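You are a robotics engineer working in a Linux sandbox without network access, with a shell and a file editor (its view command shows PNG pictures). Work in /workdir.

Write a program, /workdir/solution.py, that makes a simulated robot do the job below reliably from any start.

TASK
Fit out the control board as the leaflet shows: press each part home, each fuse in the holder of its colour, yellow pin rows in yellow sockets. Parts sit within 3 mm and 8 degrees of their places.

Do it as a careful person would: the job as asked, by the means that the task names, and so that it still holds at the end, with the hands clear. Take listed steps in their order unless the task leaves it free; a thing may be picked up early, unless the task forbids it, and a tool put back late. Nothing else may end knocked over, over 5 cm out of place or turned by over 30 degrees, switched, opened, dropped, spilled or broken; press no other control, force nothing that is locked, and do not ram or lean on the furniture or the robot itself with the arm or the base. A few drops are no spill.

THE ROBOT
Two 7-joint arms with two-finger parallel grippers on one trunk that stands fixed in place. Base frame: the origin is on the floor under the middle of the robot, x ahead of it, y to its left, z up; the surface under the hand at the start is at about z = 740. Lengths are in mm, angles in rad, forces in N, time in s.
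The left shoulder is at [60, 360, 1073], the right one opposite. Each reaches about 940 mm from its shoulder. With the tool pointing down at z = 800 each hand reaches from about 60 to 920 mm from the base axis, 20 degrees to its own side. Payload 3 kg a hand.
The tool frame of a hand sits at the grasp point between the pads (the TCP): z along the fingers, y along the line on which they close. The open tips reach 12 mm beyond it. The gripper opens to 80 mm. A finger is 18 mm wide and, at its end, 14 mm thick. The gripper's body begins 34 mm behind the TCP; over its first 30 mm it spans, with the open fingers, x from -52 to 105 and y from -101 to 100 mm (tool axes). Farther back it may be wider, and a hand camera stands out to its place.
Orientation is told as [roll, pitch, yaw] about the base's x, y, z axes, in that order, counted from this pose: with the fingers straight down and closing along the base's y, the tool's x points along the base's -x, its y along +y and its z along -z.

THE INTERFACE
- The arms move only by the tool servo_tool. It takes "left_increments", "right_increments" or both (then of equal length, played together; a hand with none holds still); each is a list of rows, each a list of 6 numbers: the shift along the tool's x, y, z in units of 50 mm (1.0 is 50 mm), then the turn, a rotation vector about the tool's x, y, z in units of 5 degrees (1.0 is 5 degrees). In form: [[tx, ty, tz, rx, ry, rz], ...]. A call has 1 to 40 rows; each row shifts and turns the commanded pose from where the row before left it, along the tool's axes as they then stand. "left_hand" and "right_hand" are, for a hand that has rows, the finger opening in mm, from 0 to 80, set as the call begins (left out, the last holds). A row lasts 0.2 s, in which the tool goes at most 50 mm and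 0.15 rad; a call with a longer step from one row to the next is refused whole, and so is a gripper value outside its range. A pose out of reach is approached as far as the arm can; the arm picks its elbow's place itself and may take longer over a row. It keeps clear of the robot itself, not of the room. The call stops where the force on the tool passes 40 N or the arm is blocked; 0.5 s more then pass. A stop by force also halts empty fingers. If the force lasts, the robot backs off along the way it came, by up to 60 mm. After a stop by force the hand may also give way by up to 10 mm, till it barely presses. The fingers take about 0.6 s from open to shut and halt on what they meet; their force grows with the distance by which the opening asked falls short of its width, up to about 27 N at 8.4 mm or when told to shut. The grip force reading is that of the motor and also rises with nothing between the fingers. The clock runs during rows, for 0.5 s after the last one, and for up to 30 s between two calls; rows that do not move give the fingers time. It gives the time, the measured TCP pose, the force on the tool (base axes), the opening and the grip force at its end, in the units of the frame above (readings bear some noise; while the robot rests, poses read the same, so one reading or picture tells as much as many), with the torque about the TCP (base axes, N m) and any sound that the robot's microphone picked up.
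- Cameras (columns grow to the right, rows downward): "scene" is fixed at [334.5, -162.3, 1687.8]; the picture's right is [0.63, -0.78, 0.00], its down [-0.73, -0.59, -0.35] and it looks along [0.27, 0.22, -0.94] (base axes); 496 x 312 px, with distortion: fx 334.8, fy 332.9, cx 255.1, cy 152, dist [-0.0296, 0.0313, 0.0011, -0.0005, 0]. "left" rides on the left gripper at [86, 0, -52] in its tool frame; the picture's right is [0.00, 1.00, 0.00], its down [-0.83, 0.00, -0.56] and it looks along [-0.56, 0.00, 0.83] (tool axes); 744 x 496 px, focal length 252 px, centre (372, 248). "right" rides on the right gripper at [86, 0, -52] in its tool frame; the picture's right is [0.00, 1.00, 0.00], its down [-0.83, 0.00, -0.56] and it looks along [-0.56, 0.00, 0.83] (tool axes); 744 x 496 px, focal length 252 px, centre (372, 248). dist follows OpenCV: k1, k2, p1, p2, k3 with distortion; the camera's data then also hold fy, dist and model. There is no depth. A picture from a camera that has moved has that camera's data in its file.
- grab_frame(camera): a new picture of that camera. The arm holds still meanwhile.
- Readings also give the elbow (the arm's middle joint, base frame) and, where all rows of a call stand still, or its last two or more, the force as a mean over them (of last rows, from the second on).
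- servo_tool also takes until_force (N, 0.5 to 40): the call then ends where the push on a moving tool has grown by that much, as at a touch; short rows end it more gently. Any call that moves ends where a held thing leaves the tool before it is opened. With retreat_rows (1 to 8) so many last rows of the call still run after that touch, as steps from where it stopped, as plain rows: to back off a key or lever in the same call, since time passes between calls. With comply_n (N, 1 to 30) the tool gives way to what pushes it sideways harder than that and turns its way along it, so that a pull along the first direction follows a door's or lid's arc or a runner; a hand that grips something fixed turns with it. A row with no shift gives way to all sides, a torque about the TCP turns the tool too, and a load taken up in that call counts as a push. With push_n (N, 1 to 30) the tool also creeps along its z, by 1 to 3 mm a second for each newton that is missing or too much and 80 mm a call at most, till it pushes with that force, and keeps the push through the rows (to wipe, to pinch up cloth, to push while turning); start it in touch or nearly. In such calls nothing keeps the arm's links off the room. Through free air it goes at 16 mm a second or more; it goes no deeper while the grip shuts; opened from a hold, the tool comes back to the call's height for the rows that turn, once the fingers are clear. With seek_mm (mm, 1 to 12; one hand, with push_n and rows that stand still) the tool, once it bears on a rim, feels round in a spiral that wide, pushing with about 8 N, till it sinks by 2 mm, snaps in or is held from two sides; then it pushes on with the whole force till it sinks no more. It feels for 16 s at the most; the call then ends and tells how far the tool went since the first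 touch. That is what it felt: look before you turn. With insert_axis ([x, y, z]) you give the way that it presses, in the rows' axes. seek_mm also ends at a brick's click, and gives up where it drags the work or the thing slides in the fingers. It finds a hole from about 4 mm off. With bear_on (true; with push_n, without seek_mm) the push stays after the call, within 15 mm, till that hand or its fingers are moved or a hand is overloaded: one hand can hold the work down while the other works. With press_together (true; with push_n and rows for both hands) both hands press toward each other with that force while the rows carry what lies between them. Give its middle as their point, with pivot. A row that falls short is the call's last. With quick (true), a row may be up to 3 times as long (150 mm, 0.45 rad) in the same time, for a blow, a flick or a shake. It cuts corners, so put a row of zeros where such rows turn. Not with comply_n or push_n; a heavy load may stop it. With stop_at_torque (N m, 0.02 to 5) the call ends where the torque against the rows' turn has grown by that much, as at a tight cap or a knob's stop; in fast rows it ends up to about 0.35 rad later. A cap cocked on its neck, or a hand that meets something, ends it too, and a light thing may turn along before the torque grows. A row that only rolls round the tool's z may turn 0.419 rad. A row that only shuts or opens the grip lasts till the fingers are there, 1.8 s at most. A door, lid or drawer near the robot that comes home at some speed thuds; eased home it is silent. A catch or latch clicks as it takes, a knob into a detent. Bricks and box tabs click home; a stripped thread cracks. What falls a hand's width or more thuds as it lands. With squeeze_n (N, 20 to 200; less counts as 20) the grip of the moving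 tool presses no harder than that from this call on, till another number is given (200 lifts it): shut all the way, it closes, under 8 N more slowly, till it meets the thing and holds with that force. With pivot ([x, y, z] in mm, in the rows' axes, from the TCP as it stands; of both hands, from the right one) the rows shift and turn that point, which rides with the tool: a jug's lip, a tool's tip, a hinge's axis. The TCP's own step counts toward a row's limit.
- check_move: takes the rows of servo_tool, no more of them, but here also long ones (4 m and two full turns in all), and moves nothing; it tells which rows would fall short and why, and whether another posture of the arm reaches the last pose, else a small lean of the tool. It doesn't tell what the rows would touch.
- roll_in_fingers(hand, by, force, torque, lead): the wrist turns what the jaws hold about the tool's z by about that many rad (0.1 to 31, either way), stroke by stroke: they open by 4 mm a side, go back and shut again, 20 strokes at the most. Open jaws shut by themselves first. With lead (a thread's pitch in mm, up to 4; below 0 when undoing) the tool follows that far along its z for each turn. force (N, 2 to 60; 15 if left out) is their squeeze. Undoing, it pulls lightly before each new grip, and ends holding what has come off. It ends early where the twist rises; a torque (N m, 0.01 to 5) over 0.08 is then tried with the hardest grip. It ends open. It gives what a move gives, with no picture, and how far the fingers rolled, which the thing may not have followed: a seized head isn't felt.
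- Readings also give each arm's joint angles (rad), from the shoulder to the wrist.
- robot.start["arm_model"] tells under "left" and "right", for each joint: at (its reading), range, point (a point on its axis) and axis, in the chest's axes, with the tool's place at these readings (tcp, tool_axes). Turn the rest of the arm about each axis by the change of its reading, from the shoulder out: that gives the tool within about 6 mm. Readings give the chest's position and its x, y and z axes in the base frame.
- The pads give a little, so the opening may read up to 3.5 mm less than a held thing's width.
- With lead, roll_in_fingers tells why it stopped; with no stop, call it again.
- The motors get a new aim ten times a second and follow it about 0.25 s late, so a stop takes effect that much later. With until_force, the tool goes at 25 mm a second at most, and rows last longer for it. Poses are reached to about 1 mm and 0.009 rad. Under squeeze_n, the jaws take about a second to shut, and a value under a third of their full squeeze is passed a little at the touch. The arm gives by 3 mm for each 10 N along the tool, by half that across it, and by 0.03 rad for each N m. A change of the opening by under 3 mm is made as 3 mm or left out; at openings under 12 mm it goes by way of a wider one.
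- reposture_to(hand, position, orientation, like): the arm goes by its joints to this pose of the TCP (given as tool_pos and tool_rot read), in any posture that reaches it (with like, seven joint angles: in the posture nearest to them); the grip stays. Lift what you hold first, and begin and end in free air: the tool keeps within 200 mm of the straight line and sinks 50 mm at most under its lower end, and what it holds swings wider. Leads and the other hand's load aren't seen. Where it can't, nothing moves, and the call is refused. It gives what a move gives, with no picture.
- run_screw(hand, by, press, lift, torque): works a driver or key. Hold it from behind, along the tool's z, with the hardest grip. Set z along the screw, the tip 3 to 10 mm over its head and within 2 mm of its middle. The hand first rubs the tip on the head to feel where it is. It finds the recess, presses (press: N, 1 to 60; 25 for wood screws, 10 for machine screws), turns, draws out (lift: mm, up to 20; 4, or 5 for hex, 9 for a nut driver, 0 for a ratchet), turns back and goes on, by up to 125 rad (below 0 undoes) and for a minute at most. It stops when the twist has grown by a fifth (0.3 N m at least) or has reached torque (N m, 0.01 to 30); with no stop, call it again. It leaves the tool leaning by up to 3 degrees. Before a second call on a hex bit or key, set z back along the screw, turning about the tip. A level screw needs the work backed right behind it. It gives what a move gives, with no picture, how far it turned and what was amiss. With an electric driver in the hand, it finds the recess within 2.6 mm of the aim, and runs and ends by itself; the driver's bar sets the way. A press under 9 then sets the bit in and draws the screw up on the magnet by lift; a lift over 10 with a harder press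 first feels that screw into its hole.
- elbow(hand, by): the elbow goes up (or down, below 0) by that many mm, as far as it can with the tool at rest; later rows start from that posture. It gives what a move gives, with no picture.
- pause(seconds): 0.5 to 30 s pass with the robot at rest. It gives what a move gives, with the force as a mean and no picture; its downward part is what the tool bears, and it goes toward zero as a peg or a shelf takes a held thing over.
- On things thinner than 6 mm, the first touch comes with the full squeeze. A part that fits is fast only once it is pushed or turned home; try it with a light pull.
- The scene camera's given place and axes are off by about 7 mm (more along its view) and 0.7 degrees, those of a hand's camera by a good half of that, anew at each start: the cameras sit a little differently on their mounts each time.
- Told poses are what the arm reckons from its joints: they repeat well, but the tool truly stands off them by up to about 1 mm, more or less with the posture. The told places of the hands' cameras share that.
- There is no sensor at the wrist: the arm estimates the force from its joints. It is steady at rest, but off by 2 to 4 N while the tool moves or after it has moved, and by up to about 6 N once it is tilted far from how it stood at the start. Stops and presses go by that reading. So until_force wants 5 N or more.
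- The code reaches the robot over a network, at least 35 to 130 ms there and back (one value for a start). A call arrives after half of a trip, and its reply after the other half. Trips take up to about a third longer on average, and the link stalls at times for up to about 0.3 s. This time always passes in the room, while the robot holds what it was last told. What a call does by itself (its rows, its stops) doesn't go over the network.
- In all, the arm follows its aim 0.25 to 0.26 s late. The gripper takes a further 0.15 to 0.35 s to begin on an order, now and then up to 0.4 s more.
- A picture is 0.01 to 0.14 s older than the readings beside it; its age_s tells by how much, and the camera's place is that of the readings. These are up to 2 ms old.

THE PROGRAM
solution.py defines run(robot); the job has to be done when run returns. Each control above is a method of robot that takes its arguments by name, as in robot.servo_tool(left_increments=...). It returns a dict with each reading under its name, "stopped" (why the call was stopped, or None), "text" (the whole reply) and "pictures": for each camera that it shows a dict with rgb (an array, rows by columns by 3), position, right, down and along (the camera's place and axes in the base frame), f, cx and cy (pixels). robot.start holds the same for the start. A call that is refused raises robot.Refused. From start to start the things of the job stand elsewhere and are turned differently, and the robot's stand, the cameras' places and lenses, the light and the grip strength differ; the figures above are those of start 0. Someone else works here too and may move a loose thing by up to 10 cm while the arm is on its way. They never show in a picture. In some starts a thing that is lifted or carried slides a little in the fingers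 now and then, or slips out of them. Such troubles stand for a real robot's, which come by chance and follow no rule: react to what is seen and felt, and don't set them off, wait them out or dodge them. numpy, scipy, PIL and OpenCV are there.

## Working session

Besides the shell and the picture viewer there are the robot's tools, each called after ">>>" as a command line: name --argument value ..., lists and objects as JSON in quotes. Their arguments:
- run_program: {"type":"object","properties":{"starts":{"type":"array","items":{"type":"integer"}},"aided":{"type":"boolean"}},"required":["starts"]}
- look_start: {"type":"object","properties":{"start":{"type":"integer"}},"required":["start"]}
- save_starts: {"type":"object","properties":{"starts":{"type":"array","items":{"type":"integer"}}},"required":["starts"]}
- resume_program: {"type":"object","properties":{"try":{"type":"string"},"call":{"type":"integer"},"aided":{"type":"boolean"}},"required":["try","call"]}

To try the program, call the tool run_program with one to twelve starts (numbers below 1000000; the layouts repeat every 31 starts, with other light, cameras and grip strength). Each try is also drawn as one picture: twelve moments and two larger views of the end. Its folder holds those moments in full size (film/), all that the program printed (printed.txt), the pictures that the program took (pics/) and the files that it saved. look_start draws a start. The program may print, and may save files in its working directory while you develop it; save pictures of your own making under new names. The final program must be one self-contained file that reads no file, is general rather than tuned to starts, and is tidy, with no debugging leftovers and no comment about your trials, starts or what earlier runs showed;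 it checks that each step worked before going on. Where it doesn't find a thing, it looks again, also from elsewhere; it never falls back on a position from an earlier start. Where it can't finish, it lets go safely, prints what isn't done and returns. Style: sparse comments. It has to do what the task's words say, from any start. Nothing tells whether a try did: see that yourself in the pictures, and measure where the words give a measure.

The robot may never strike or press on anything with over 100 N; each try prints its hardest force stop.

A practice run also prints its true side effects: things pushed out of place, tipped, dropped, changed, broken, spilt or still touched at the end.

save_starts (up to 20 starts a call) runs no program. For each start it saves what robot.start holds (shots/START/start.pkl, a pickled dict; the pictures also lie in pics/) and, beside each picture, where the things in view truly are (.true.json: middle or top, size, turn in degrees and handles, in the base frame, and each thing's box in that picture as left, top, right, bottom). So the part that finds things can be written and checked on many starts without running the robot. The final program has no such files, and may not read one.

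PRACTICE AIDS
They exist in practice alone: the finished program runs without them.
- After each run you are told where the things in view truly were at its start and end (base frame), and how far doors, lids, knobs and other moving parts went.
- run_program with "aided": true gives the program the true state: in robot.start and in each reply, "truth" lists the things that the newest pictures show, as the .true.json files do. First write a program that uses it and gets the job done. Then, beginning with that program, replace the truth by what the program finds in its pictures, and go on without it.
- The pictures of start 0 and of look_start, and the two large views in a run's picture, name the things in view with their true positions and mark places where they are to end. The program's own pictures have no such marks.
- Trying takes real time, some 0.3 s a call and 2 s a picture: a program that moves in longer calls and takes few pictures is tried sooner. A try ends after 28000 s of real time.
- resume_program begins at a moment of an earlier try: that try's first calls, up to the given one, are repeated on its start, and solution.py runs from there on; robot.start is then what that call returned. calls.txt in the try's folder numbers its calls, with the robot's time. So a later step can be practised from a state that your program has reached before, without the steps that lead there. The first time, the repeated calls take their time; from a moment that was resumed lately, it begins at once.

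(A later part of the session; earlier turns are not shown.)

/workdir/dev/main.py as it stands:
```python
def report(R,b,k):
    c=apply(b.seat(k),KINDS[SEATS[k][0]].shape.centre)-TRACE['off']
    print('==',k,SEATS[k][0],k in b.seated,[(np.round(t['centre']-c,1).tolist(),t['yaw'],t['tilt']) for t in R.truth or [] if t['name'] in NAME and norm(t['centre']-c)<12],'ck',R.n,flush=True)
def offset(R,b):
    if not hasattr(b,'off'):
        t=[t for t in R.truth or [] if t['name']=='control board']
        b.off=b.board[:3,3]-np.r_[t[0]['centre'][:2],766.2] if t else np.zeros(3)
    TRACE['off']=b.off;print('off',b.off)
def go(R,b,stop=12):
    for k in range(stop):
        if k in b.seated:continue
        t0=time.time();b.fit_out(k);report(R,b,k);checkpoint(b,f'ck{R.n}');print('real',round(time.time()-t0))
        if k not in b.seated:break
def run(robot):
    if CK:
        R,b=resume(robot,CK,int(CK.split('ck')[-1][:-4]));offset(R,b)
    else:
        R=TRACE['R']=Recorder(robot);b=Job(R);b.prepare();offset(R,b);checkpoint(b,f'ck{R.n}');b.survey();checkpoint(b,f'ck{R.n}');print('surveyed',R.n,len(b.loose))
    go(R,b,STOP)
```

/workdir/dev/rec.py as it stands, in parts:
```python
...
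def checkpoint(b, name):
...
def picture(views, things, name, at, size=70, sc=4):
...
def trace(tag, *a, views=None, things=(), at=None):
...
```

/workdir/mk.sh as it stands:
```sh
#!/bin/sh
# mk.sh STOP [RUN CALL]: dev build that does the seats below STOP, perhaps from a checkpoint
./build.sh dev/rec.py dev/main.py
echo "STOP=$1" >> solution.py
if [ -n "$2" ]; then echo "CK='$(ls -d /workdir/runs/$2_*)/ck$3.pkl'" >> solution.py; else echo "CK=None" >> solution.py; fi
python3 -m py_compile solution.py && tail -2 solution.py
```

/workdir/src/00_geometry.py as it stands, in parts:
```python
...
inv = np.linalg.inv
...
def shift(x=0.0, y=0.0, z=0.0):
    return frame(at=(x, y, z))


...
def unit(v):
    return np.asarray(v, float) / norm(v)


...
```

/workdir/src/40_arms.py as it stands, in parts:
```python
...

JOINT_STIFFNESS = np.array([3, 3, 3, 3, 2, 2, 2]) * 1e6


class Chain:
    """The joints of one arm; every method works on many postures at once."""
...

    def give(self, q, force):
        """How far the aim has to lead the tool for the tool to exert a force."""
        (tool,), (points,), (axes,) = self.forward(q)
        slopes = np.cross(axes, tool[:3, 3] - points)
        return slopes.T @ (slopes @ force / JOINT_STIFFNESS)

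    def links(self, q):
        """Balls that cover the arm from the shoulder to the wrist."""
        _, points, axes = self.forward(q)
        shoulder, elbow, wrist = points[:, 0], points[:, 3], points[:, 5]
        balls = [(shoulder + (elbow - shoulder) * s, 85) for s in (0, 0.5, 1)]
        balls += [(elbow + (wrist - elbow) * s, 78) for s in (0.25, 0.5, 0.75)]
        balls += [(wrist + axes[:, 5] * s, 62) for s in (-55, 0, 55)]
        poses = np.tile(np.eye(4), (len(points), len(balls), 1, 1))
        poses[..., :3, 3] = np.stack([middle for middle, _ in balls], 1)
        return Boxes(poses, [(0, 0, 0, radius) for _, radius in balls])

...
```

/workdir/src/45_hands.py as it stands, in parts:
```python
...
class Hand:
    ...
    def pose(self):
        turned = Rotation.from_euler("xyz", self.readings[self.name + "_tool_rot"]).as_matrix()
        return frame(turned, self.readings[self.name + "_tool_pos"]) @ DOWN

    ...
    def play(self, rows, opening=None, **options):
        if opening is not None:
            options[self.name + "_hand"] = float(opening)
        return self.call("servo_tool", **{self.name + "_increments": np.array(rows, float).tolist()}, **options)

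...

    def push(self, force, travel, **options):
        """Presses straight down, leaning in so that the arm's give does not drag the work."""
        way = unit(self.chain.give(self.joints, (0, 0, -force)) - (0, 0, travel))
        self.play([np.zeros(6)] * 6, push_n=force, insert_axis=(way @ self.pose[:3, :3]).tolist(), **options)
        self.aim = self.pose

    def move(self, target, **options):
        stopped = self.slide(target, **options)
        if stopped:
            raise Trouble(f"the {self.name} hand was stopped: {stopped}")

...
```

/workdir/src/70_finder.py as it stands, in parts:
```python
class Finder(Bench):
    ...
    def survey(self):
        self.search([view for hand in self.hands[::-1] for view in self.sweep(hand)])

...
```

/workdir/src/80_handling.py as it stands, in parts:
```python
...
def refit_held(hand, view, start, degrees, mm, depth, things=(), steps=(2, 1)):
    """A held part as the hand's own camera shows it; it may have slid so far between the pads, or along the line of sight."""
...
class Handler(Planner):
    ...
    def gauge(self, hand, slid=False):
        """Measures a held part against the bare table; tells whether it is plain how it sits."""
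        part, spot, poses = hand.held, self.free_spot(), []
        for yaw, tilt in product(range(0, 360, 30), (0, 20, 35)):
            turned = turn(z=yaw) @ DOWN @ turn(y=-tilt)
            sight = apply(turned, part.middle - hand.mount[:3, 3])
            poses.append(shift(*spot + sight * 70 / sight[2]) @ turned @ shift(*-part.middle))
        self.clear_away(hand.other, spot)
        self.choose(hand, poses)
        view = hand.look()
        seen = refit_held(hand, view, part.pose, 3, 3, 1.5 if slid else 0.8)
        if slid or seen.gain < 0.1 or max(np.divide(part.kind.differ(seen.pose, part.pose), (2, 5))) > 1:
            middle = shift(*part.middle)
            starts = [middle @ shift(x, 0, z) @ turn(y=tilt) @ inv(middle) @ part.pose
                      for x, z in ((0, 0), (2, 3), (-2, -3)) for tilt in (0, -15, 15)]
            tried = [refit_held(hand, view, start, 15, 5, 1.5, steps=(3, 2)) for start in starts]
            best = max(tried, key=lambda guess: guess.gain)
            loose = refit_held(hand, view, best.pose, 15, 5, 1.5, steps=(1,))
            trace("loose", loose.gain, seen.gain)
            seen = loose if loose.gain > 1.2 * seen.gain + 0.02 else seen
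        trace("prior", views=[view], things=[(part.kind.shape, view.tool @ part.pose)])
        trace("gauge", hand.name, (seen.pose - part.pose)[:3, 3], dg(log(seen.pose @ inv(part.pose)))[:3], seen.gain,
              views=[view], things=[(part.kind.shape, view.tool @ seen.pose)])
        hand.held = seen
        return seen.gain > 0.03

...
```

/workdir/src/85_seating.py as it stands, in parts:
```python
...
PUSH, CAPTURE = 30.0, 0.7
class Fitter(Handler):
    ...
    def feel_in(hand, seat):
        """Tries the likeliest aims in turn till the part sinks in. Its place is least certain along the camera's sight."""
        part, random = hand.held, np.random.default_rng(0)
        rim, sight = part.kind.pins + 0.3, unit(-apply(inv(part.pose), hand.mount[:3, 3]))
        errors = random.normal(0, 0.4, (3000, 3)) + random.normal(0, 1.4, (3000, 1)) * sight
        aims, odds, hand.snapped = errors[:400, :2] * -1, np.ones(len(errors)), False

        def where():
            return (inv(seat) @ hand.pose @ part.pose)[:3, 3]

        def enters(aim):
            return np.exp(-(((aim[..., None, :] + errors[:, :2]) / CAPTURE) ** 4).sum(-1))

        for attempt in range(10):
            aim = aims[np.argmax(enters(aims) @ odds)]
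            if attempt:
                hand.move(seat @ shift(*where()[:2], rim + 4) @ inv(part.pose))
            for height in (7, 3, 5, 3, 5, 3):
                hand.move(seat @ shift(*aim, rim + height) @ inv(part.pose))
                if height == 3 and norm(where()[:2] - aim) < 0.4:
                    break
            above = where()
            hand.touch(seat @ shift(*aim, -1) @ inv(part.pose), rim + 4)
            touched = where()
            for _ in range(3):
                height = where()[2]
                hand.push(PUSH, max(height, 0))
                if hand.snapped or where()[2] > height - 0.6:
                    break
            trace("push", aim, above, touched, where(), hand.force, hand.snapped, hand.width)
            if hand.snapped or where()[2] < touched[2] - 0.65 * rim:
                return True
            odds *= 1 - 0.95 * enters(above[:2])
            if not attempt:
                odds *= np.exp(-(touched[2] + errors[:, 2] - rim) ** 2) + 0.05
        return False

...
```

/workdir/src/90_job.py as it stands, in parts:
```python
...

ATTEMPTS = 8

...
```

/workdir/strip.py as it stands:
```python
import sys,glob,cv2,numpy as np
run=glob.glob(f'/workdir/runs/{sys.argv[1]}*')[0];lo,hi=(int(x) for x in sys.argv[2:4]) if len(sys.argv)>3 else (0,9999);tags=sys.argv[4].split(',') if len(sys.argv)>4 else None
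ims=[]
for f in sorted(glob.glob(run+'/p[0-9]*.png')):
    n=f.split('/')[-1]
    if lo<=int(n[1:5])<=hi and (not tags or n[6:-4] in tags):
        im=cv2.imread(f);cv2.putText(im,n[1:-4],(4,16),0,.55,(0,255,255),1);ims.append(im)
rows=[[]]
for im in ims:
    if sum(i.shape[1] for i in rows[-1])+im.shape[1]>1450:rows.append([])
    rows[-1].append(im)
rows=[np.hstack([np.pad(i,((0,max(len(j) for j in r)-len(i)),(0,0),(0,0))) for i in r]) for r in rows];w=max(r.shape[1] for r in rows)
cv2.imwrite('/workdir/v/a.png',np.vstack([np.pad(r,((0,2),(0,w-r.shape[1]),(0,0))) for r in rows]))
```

```bash
cd /workdir
python3 - <<'E'
s=open('src/45_hands.py').read()
i=s.index('    def push(');j=s.index('    def move(')
s=s[:i]+'''    def push(self, force):
        """Presses down, leaning in so that the arm's give does not drag the work."""
        inward = unit((self.chain.points[0] - self.pose[:3, 3]) * (1, 1, 0))
        way = unit(0.2 * inward - (0, 0, 1)) @ self.pose[:3, :3]
        self.play([np.zeros(6)] * 6, push_n=force, insert_axis=way.tolist(), comply_n=3)
        self.aim = self.pose

'''+s[j:]
open('src/45_hands.py','w').write(s)
s=open('src/40_arms.py').read()
i=s.index('    def give(');j=s.index('    def links(')
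s=s[:i]+s[j:]
s=s.replace('''JOINT_STIFFNESS = np.array([3, 3, 3, 3, 2, 2, 2]) * 1e6


''','')
open('src/40_arms.py','w').write(s)
s=open('src/85_seating.py').read()
s=s.replace("hand.push(PUSH, max(height, 0))","hand.push(PUSH)")
s=s.replace('''            if attempt:
                hand.move(seat @ shift(*where()[:2], rim + 4) @ inv(part.pose))
''','')
s=s.replace('''            odds *= 1 - 0.95''','''            hand.push(1)
            trace("eased", where(), hand.force)
            hand.move(seat @ shift(*where()[:2], rim + 6) @ inv(part.pose))
            odds *= 1 - 0.95''')
s=s.replace("for attempt in range(10):","for attempt in range(7):")
s=s.replace("random.normal(0, 1.4, (3000, 1))","random.normal(0, 1.1, (3000, 1))")
open('src/85_seating.py','w').write(s)
s=open('src/80_handling.py').read()
s=s.replace("seen = refit_held(hand, view, part.pose, 3, 3, 1.5 if slid else 0.8)","seen = refit_held(hand, view, part.pose, 1, 2, 1.5 if slid else 0.6)")
open('src/80_handling.py','w').write(s)
s=open('dev/main.py').read()
s=s.replace("""offset(R,b)
    else:""","""offset(R,b)
        if not b.loose and not b.seated:b.survey();checkpoint(b,f'ck{R.n}');print('surveyed',R.n,len(b.loose))
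    else:""")
s=s.replace("t=[t for t in R.truth or [] if t['name']=='control board']\n        b.off=b.board[:3,3]-np.r_[t[0]['centre'][:2],766.2] if t else np.zeros(3)","b.off=np.zeros(3)")
s=s.replace("def go(R,b,stop=12):","def go(R,b,stop=12):\n    import signal;signal.alarm(LIMIT)")
s="LIMIT=1500\n"+s
open('dev/main.py','w').write(s)
s=open('src/90_job.py').read()
s=s.replace("ATTEMPTS = 8","ATTEMPTS = 4")
open('src/90_job.py','w').write(s)
E
sed -i 's/\n    import signal;signal.alarm(LIMIT)//; /import signal/d; /^LIMIT/d' dev/main.py; ./mk.sh 5 028 44
```

```text
STOP=5
CK='/workdir/runs/028_start2/ck44.pkl'
```

>>> resume_program --try "028_start2" --call 44 --aided true

```text
start 2: the program ran to its end; ended at 697 s after 391 calls; force stops 0; side effects: cb radio is still touched; picture: runs/030_start2/film.png
truly, at the start (base frame, mm): stepper driver middle [744.0, 181.0, 761.0], turned -77.0 degrees; stepper driver middle [760.0, 137.0, 761.0], turned 153.0 degrees; stepper driver middle [648.0, 220.0, 761.0], turned 157.0 degrees; stepper driver middle [678.0, 329.0, 747.0], turned -97.0 degrees; radio module middle [754.0, 43.0, 761.0], turned 103.0 degrees; display module middle [763.0, 251.0, 754.0], turned 8.0 degrees; red blade fuse middle [791.0, 89.0, 742.0], turned 74.0 degrees; blue blade fuse middle [653.0, -194.0, 756.0], turned 152.0 degrees; heater relay middle [725.0, -274.0, 748.0], turned -66.0 degrees; terminal plug middle [694.0, -269.0, 752.0], turned -17.0 degrees; terminal plug middle [673.0, -305.0, 746.0], turned -37.0 degrees; terminal plug middle [748.0, -231.0, 760.0], turned 66.0 degrees; teal t-shirt middle [642.0, -483.0, 784.0], its own corners (two of the hem, then the upper outer ends) [[650.0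, -577.0, 743.0], [623.0, -473.0, 742.0], [771.0, -564.0, 752.0], [583.0, -552.0, 741.0]], the middle of its top edge [675.0, -373.0, 745.0], 12% lying open; control board middle [655.0, 10.0, 765.0], turned -90.0 degrees; control kit board middle [655.0, 10.0, 753.0], turned -90.0 degrees
truly, at the end (base frame, mm): stepper driver middle [686.0, 12.0, 780.0], turned -89.0 degrees; stepper driver middle [686.0, 56.0, 777.0], turned 90.0 degrees; stepper driver middle [686.0, -17.0, 780.0], turned -89.0 degrees; stepper driver middle [687.0, 70.0, 779.0], turned -89.0 degrees; radio module middle [684.0, -50.0, 778.0], turned -90.0 degrees; display module middle [763.0, 251.0, 754.0], turned 8.0 degrees; red blade fuse middle [791.0, 89.0, 742.0], turned 74.0 degrees; blue blade fuse middle [653.0, -194.0, 756.0], turned 152.0 degrees; heater relay middle [725.0, -274.0, 748.0], turned -66.0 degrees; terminal plug middle [694.0, -269.0, 752.0], turned -16.0 degrees; terminal plug middle [673.0, -305.0, 746.0], turned -37.0 degrees; terminal plug middle [748.0, -231.0, 760.0], turned 66.0 degrees; control board middle [655.0, 10.0, 765.0], turned -90.0 degrees; control kit board middle [655.0, 10.0, 753.0], turned -90.0 degrees; controller leaflet middle [937.0, 78.0, 873.0], turned -90.0 degrees; teal t-shirt middle [642.0, -483.0, 784.0], its own corners (two of the hem, then the upper outer ends) [[650.0, -577.0, 743.0], [623.0, -473.0, 742.0], [771.0, -564.0, 752.0], [583.0, -552.0, 741.0]], the middle of its top edge [675.0, -373.0, 745.0], 12% lying open
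19 -1.8 ] [ 3.8  2.8 23.5] True 7.9
358 board [ 0.01  0.25  0.02  0.44 -0.31 -0.35] 0.0
358 home [-0.34 -1.15 -1.82] | true [-0.5  0.1 -0.3] -0.3
362 board [-0.03  0.05  0.18 -0.55 -0.24 -0.42] 0.04
362 seated [-0.38 -0.99  0.09 -0.07 -0.    0.35] 0.38 | true [-1.2  0.1  0.4] -0.1
== 2 driver True [([0.4, 0.4, 0.7], -89.0, 0)] ck 362
real 63
363 route 3 driver 18.13 left [649. 220. 762.] 105.15 True
368 hover [-0.72  0.51 -0.05] 0.51 0.46 | true [ 0.3  0.2 -0.5] -0.1
370 down [-0.02 -0.24  0.32  0.09 -0.01 -0.39] 0.0 [-1.   1.2  1.5]
371 grip 19.7 20.32
375 prior | true [ 0.4 -0.4 -0.1] 0.0
375 gauge left [-0.32 -0.01  0.8 ] [-0.33 -0.31 -0.15] 1.22 | true [-0.3 -0.4  0.4] 0.3
384 spot [-0.34  0.18 -0.19  0.67  0.12 -0.48] [0.39, 0.3] grasp [ 0.    0.   23.12] [ 0.  0. -1.] 9.17 5.0 6.2 | true [ 0.2  0.1 -0. ] -0.1
387 taken [ 0.07  0.14  0.36 -0.13  0.01 -0.22] 7.9 [ 2.  -1.7 -0.9] [-5.4  0.   0.4]
393 prior | true [ 0.4 -0.3 -0. ] 0.9
393 gauge right [-0.84 -0.04  1.33] [0.13 1.61 0.34] 1.56 | true [-1.2 -0.3  0.4] -0.6
397 check [0.16 0.05 0.16] [-0.1   0.48  0.05] 0.99 | true [-2.8 -0.4  0.7] 2.7
397 board [ 0.04  0.04  0.17 -0.5  -0.05 -0.2 ] 0.07
397 seat
401 push [-0.04 -0.07] [-0.2   0.06  8.78] [0.1  0.15 4.58] [ 0.17 -1.38 -2.14] [ 5.1  3.4 24.8] True 7.9
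403 board [ 0.    0.05  0.1  -0.11 -0.22 -0.25] 0.0
403 home [-0.09 -1.15 -2.05] | true [-0.4 -0.  -0.3] -0.1
407 board [ 0.08  0.    0.1  -0.12 -0.35 -0.28] -0.01
407 seated [ 1.2  -0.76  0.46  0.21 -0.02  0.01] 0.39 | true [-0.5  0.   0.9] -0.1
== 3 driver True [([-0.5, 0.1, 0.7], -89.0, 0)] ck 407
real 58
408 route 4 radio 10.72 right [752.  42. 761.] 0.0 True
412 hover [ 0.17  0.75 -0.13] 0.41 0.33 | true [-0.2  1.6  0.3] -0.3
414 down [ 0.3  -0.12  0.03  0.12  0.06 -0.3 ] 0.0 [ 1.6  1.2 -0.4]
415 grip 25.0 25.32
420 prior | true [-0.1 -0.3 -0.2] -0.1
420 gauge right [-0.51  0.01  0.81] [-0.7   1.61  0.08] 0.61 | true [-1.  -0.3  0.2] 1.5
423 check [ 0.23 -0.36  0.2 ] [0.66 0.99 0.11] 0.02 | true [-0.7 -0.1  1.1] 0.7
423 board [ 0.01 -0.15  0.17  0.07 -0.12 -0.48] 0.07
423 seat
429 push [0.02 0.04] [ 0.28 -0.22  9.39] [-0.1  -0.26  5.78] [-0.21 -2.06 -4.  ] [ 6.   2.5 28.6] False 24.2
431 board [ 0.14 -0.07 -0.03  0.12 -0.12 -0.44] -0.23
431 home [-0.37 -1.96 -4.03] | true [-3.   1.3  3.1] 18.8
435 board [ 0.15 -0.14  0.05  0.09 -0.24 -0.27] -0.05
435 seated [15.54  0.62  0.55  0.04 -0.81  3.36] 0.55 | true [-2.5  2.3  2. ] 17.8
== 4 radio True [([-2.5, 0.1, 3.0], -90.0, 18)] ck 435
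real 40
```

```bash
cd /workdir && grep -E " (prior|gauge|check|push|eased|home|seated|TROUBLE|spot) |==" runs/030_start2/printed.txt | head -42 | cut -c1-140 | sed -E 's/grasp .*\|/|/'; python3 strip.py 030 0 999 gauge,check,home,seated
```

```text
228 prior | true [ 0.4  0.7 -0.2] -1.1
228 gauge left [-0.58  0.05  0.48] [ 0.74  2.65 -0.28] 1.4 | true [-0.4  0.7  0.2] -3.8
237 spot [-0.44 -0.49  0.5  -0.34  0.15 -0.68] [0.34, 0.21] | true [0.6 0.3 0.4]
247 prior | true [ 1.   0.6 -0.1] 0.3
247 gauge right [-2.48  0.32  2.94] [-0.58  5.02  0.23] 1.24 | true [-3.   0.3  0.5] 5.3
250 check [0.09 0.08 0.15] [-0.2  -0.78  0.12] 0.6 | true [-2.9 -0.5  0.7] 4.3
256 push [-0.01 -0.02] [0.22 0.21 8.99] [-0.03  0.09  4.08] [-0.01 -2.23 -3.25] [ 1.5  0.  25.7] True 8.4
258 home [-0.01 -2.61 -3.7 ] | true [ 0.3 -0.5 -0. ] -0.3
262 seated [ 2.48 -1.01  0.35  0.09  0.1  -0.56] 0.61 | true [-0.  -0.3 -0.2] -0.2
== 0 driver True [([0.3, 0.3, -0.3], -89.0, 0)] ck 262
277 prior | true [ 0.7  0.1 -0.1] 0.3
277 gauge left [-0.86  0.    0.66] [-0.14 -0.95 -0.65] 0.58 | true [-0.4  0.  -0.1] 1.2
286 spot [ 0.15  0.01  0.3   2.03 -0.42  0.03] [0.29, 0.19] | true [-1.5  0.8  0.4] 1
297 prior | true [-1.1  0.1  1.1] 0.9
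297 gauge right [-1.01  0.08  0.4 ] [-0.09  1.48  0.21] 0.48 | true [-2.3 -0.   0.7] -0.4
301 check [ 0.22 -0.11  0.15] [0.3  1.7  0.22] 0.41 | true [-2.9 -0.2  0.4] -1.8
307 push [-0.04  0.01] [ 0.05 -0.37  8.86] [ 0.57 -0.05 -1.36] [ 0.11  0.26 -5.27] [ 5.4  2.4 29.3] False 13.2
309 home [-0.04  0.5  -5.45] | true [-1.9 -0.3 -1.9] -0.5
313 seated [-0.58  0.7   0.14 -0.05  0.24 -1.67] 0.53 | true [-1.6 -0.5 -1.6] -0.3
== 1 driver True [([0.2, -2.6, -0.3], -90.0, 0)] ck 313
328 prior | true [-1.   0.4 -0.4] -2.1
328 gauge left [-0.22 -0.19  0.8 ] [ 1.09 -1.65 -1.41] 1.08 | true [-1.6  0.5  0. ] -0.5
337 spot [-0.48  0.17 -0.38  2.1   0.32 -0.9 ] [0.22, 0.12] | true [-0.5  0.9  0.2] -0
346 prior | true [ 0.4 -0.3 -0. ] -0.2
346 gauge right [-0.87 -0.08  1.27] [0.16 1.37 0.12] 1.55 | true [-1.2 -0.3  0.4] -1.5
350 check [ 0.24 -0.    0.21] [ 0.03  0.99 -0.05] 1.08 | true [-2.3 -0.3  0.6] 0.2
356 push [-0.04 -0.07] [ 0.17 -0.38  7.82] [-0.02  0.22  4.71] [ 0.15 -1.19 -1.8 ] [ 3.8  2.8 23.5] True 7.9
358 home [-0.34 -1.15 -1.82] | true [-0.5  0.1 -0.3] -0.3
362 seated [-0.38 -0.99  0.09 -0.07 -0.    0.35] 0.38 | true [-1.2  0.1  0.4] -0.1
== 2 driver True [([0.4, 0.4, 0.7], -89.0, 0)] ck 362
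375 prior | true [ 0.4 -0.4 -0.1] 0.0
375 gauge left [-0.32 -0.01  0.8 ] [-0.33 -0.31 -0.15] 1.22 | true [-0.3 -0.4  0.4] 0.3
384 spot [-0.34  0.18 -0.19  0.67  0.12 -0.48] [0.39, 0.3] | true [ 0.2  0.1 -0. ] -0.1
393 prior | true [ 0.4 -0.3 -0. ] 0.9
393 gauge right [-0.84 -0.04  1.33] [0.13 1.61 0.34] 1.56 | true [-1.2 -0.3  0.4] -0.6
397 check [0.16 0.05 0.16] [-0.1   0.48  0.05] 0.99 | true [-2.8 -0.4  0.7] 2.7
401 push [-0.04 -0.07] [-0.2   0.06  8.78] [0.1  0.15 4.58] [ 0.17 -1.38 -2.14] [ 5.1  3.4 24.8] True 7.9
403 home [-0.09 -1.15 -2.05] | true [-0.4 -0.  -0.3] -0.1
407 seated [ 1.2  -0.76  0.46  0.21 -0.02  0.01] 0.39 | true [-0.5  0.   0.9] -0.1
== 3 driver True [([-0.5, 0.1, 0.7], -89.0, 0)] ck 407
420 prior | true [-0.1 -0.3 -0.2] -0.1
420 gauge right [-0.51  0.01  0.81] [-0.7   1.61  0.08] 0.61 | true [-1.  -0.3  0.2] 1.5
```

View /workdir/v/a.png

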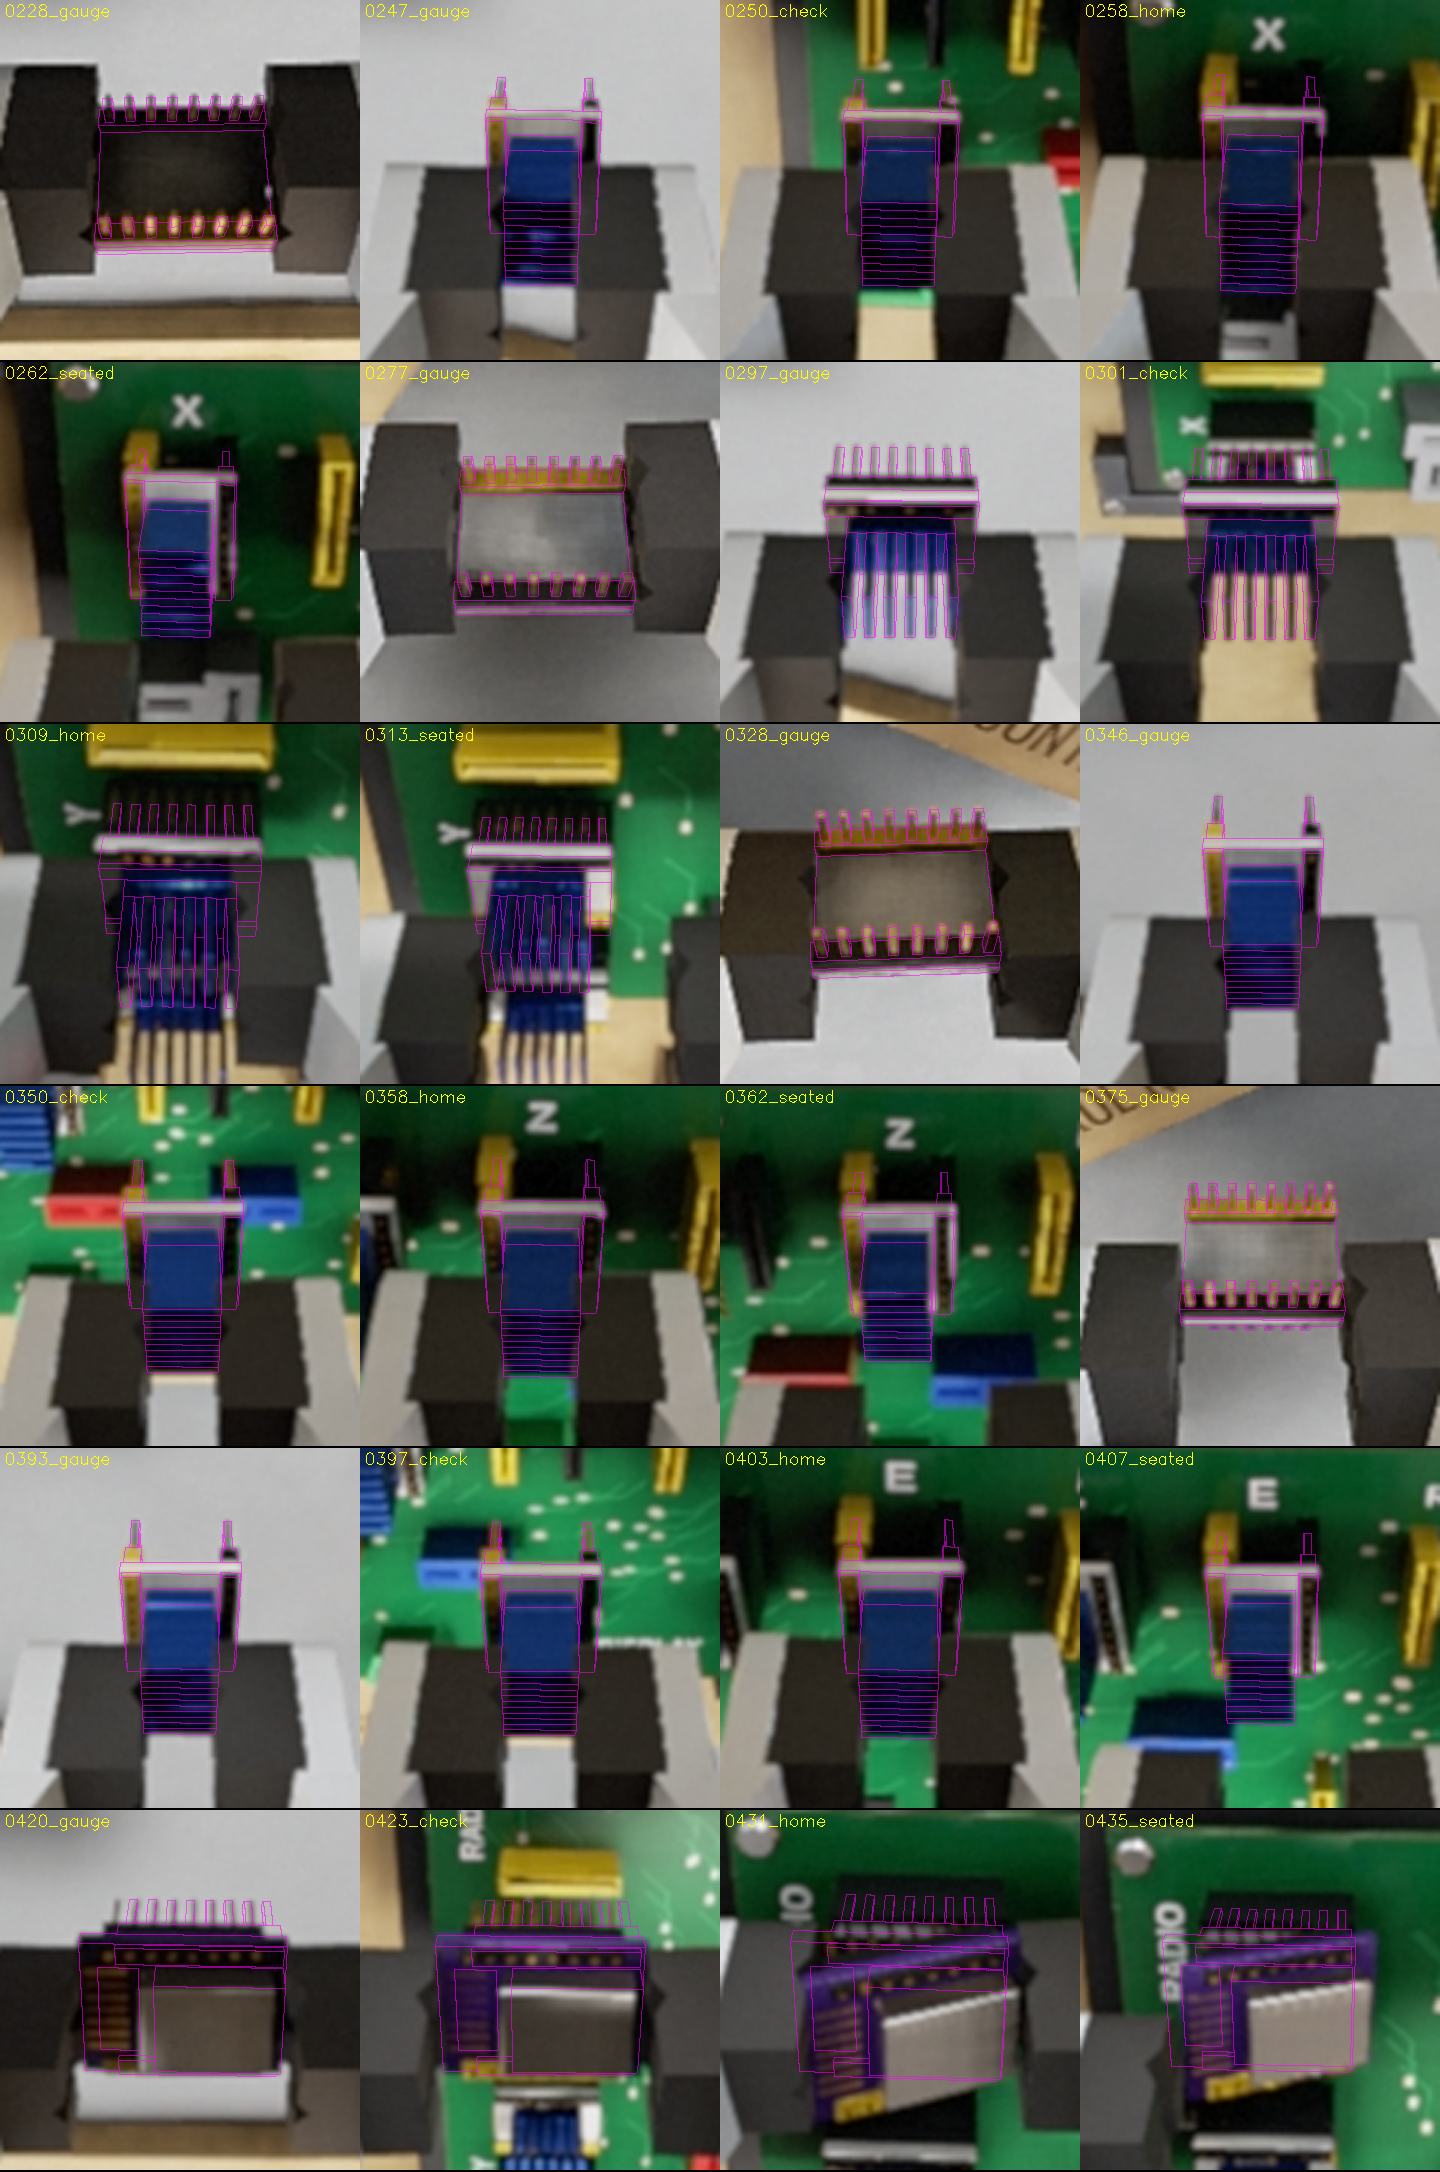

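```bash
cd /workdir && wc -l src/*.py dev/*.py && cat mk.sh build.sh && ls runs
```

```text
   107 src/00_geometry.py
    92 src/10_shapes.py
   107 src/15_models.py
   284 src/20_vision.py
    93 src/30_boxes.py
    65 src/40_arms.py
   128 src/45_hands.py
   120 src/50_cell.py
    98 src/55_calibrate.py
   114 src/60_bench.py
   134 src/62_grasps.py
   322 src/65_parts.py
    91 src/70_finder.py
    78 src/75_routes.py
   170 src/80_handling.py
   109 src/85_seating.py
    52 src/90_job.py
    42 dev/base.py
    52 dev/common.py
    17 dev/e1.py
    21 dev/e2.py
    19 dev/e3.py
    20 dev/e4.py
    22 dev/e5.py
    19 dev/main.py
    18 dev/mk_true.py
    49 dev/models0.py
    15 dev/o1.py
     6 dev/o2.py
    32 dev/opt_board.py
    88 dev/rec.py
    37 dev/sfm.py
    18 dev/sv.py
    10 dev/t1.py
    22 dev/t_board.py
    38 dev/t_cal.py
    32 dev/t_cal2.py
    13 dev/t_cal3.py
     7 dev/t_cam.py
     7 dev/t_err.py
     5 dev/t_ev.py
    18 dev/t_find.py
    14 dev/t_grasp.py
    19 dev/t_ident.py
    14 dev/t_ik.py
    21 dev/t_mount.py
    16 dev/t_nest.py
    26 dev/t_nest2.py
    26 dev/t_parts.py
    21 dev/t_rec.py
    11 dev/t_relay.py
    15 dev/t_relay2.py
    22 dev/t_route.py
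    17 dev/t_search.py
    14 dev/t_show.py
    14 dev/t_show2.py
     7 dev/t_show3.py
    29 dev/t_tune.py
    32 dev/x1.py
    16 dev/x2.py
    24 dev/x3.py
    12 dev/x4.py
    41 dev/x5.py
    12 dev/x6.py
    12 dev/x7.py
     9 dev/x8.py
    14 dev/x9.py
  3249 total
#!/bin/sh
# mk.sh STOP [RUN CALL]: dev build that does the seats below STOP, perhaps from a checkpoint
./build.sh dev/rec.py dev/main.py
echo "STOP=$1" >> solution.py
if [ -n "$2" ]; then echo "CK='$(ls -d /workdir/runs/$2_*)/ck$3.pkl'" >> solution.py; else echo "CK=None" >> solution.py; fi
python3 -m py_compile solution.py && tail -2 solution.py
#!/bin/sh
# build.sh [dev files...]: solution.py = src/*.py + the given files
cat src/*.py "$@" > solution.py
002_start1
004_start1
005_start1
006_start1
007_start1
008_start2
009_start10
009_start11
010_start0
011_start0
011_start13
011_start5
011_start9
012_start0
012_start13
012_start5
013_start2
014_start10
014_start14
014_start17
014_start3
014_start6
014_start7
015_start17
016_start17
017_start17
018_start17
019_start17
020_start17
021_start17
022_start17
023_start17
024_start17
025_start2
026_start2
027_start2
028_start2
029_start2
030_start2
```

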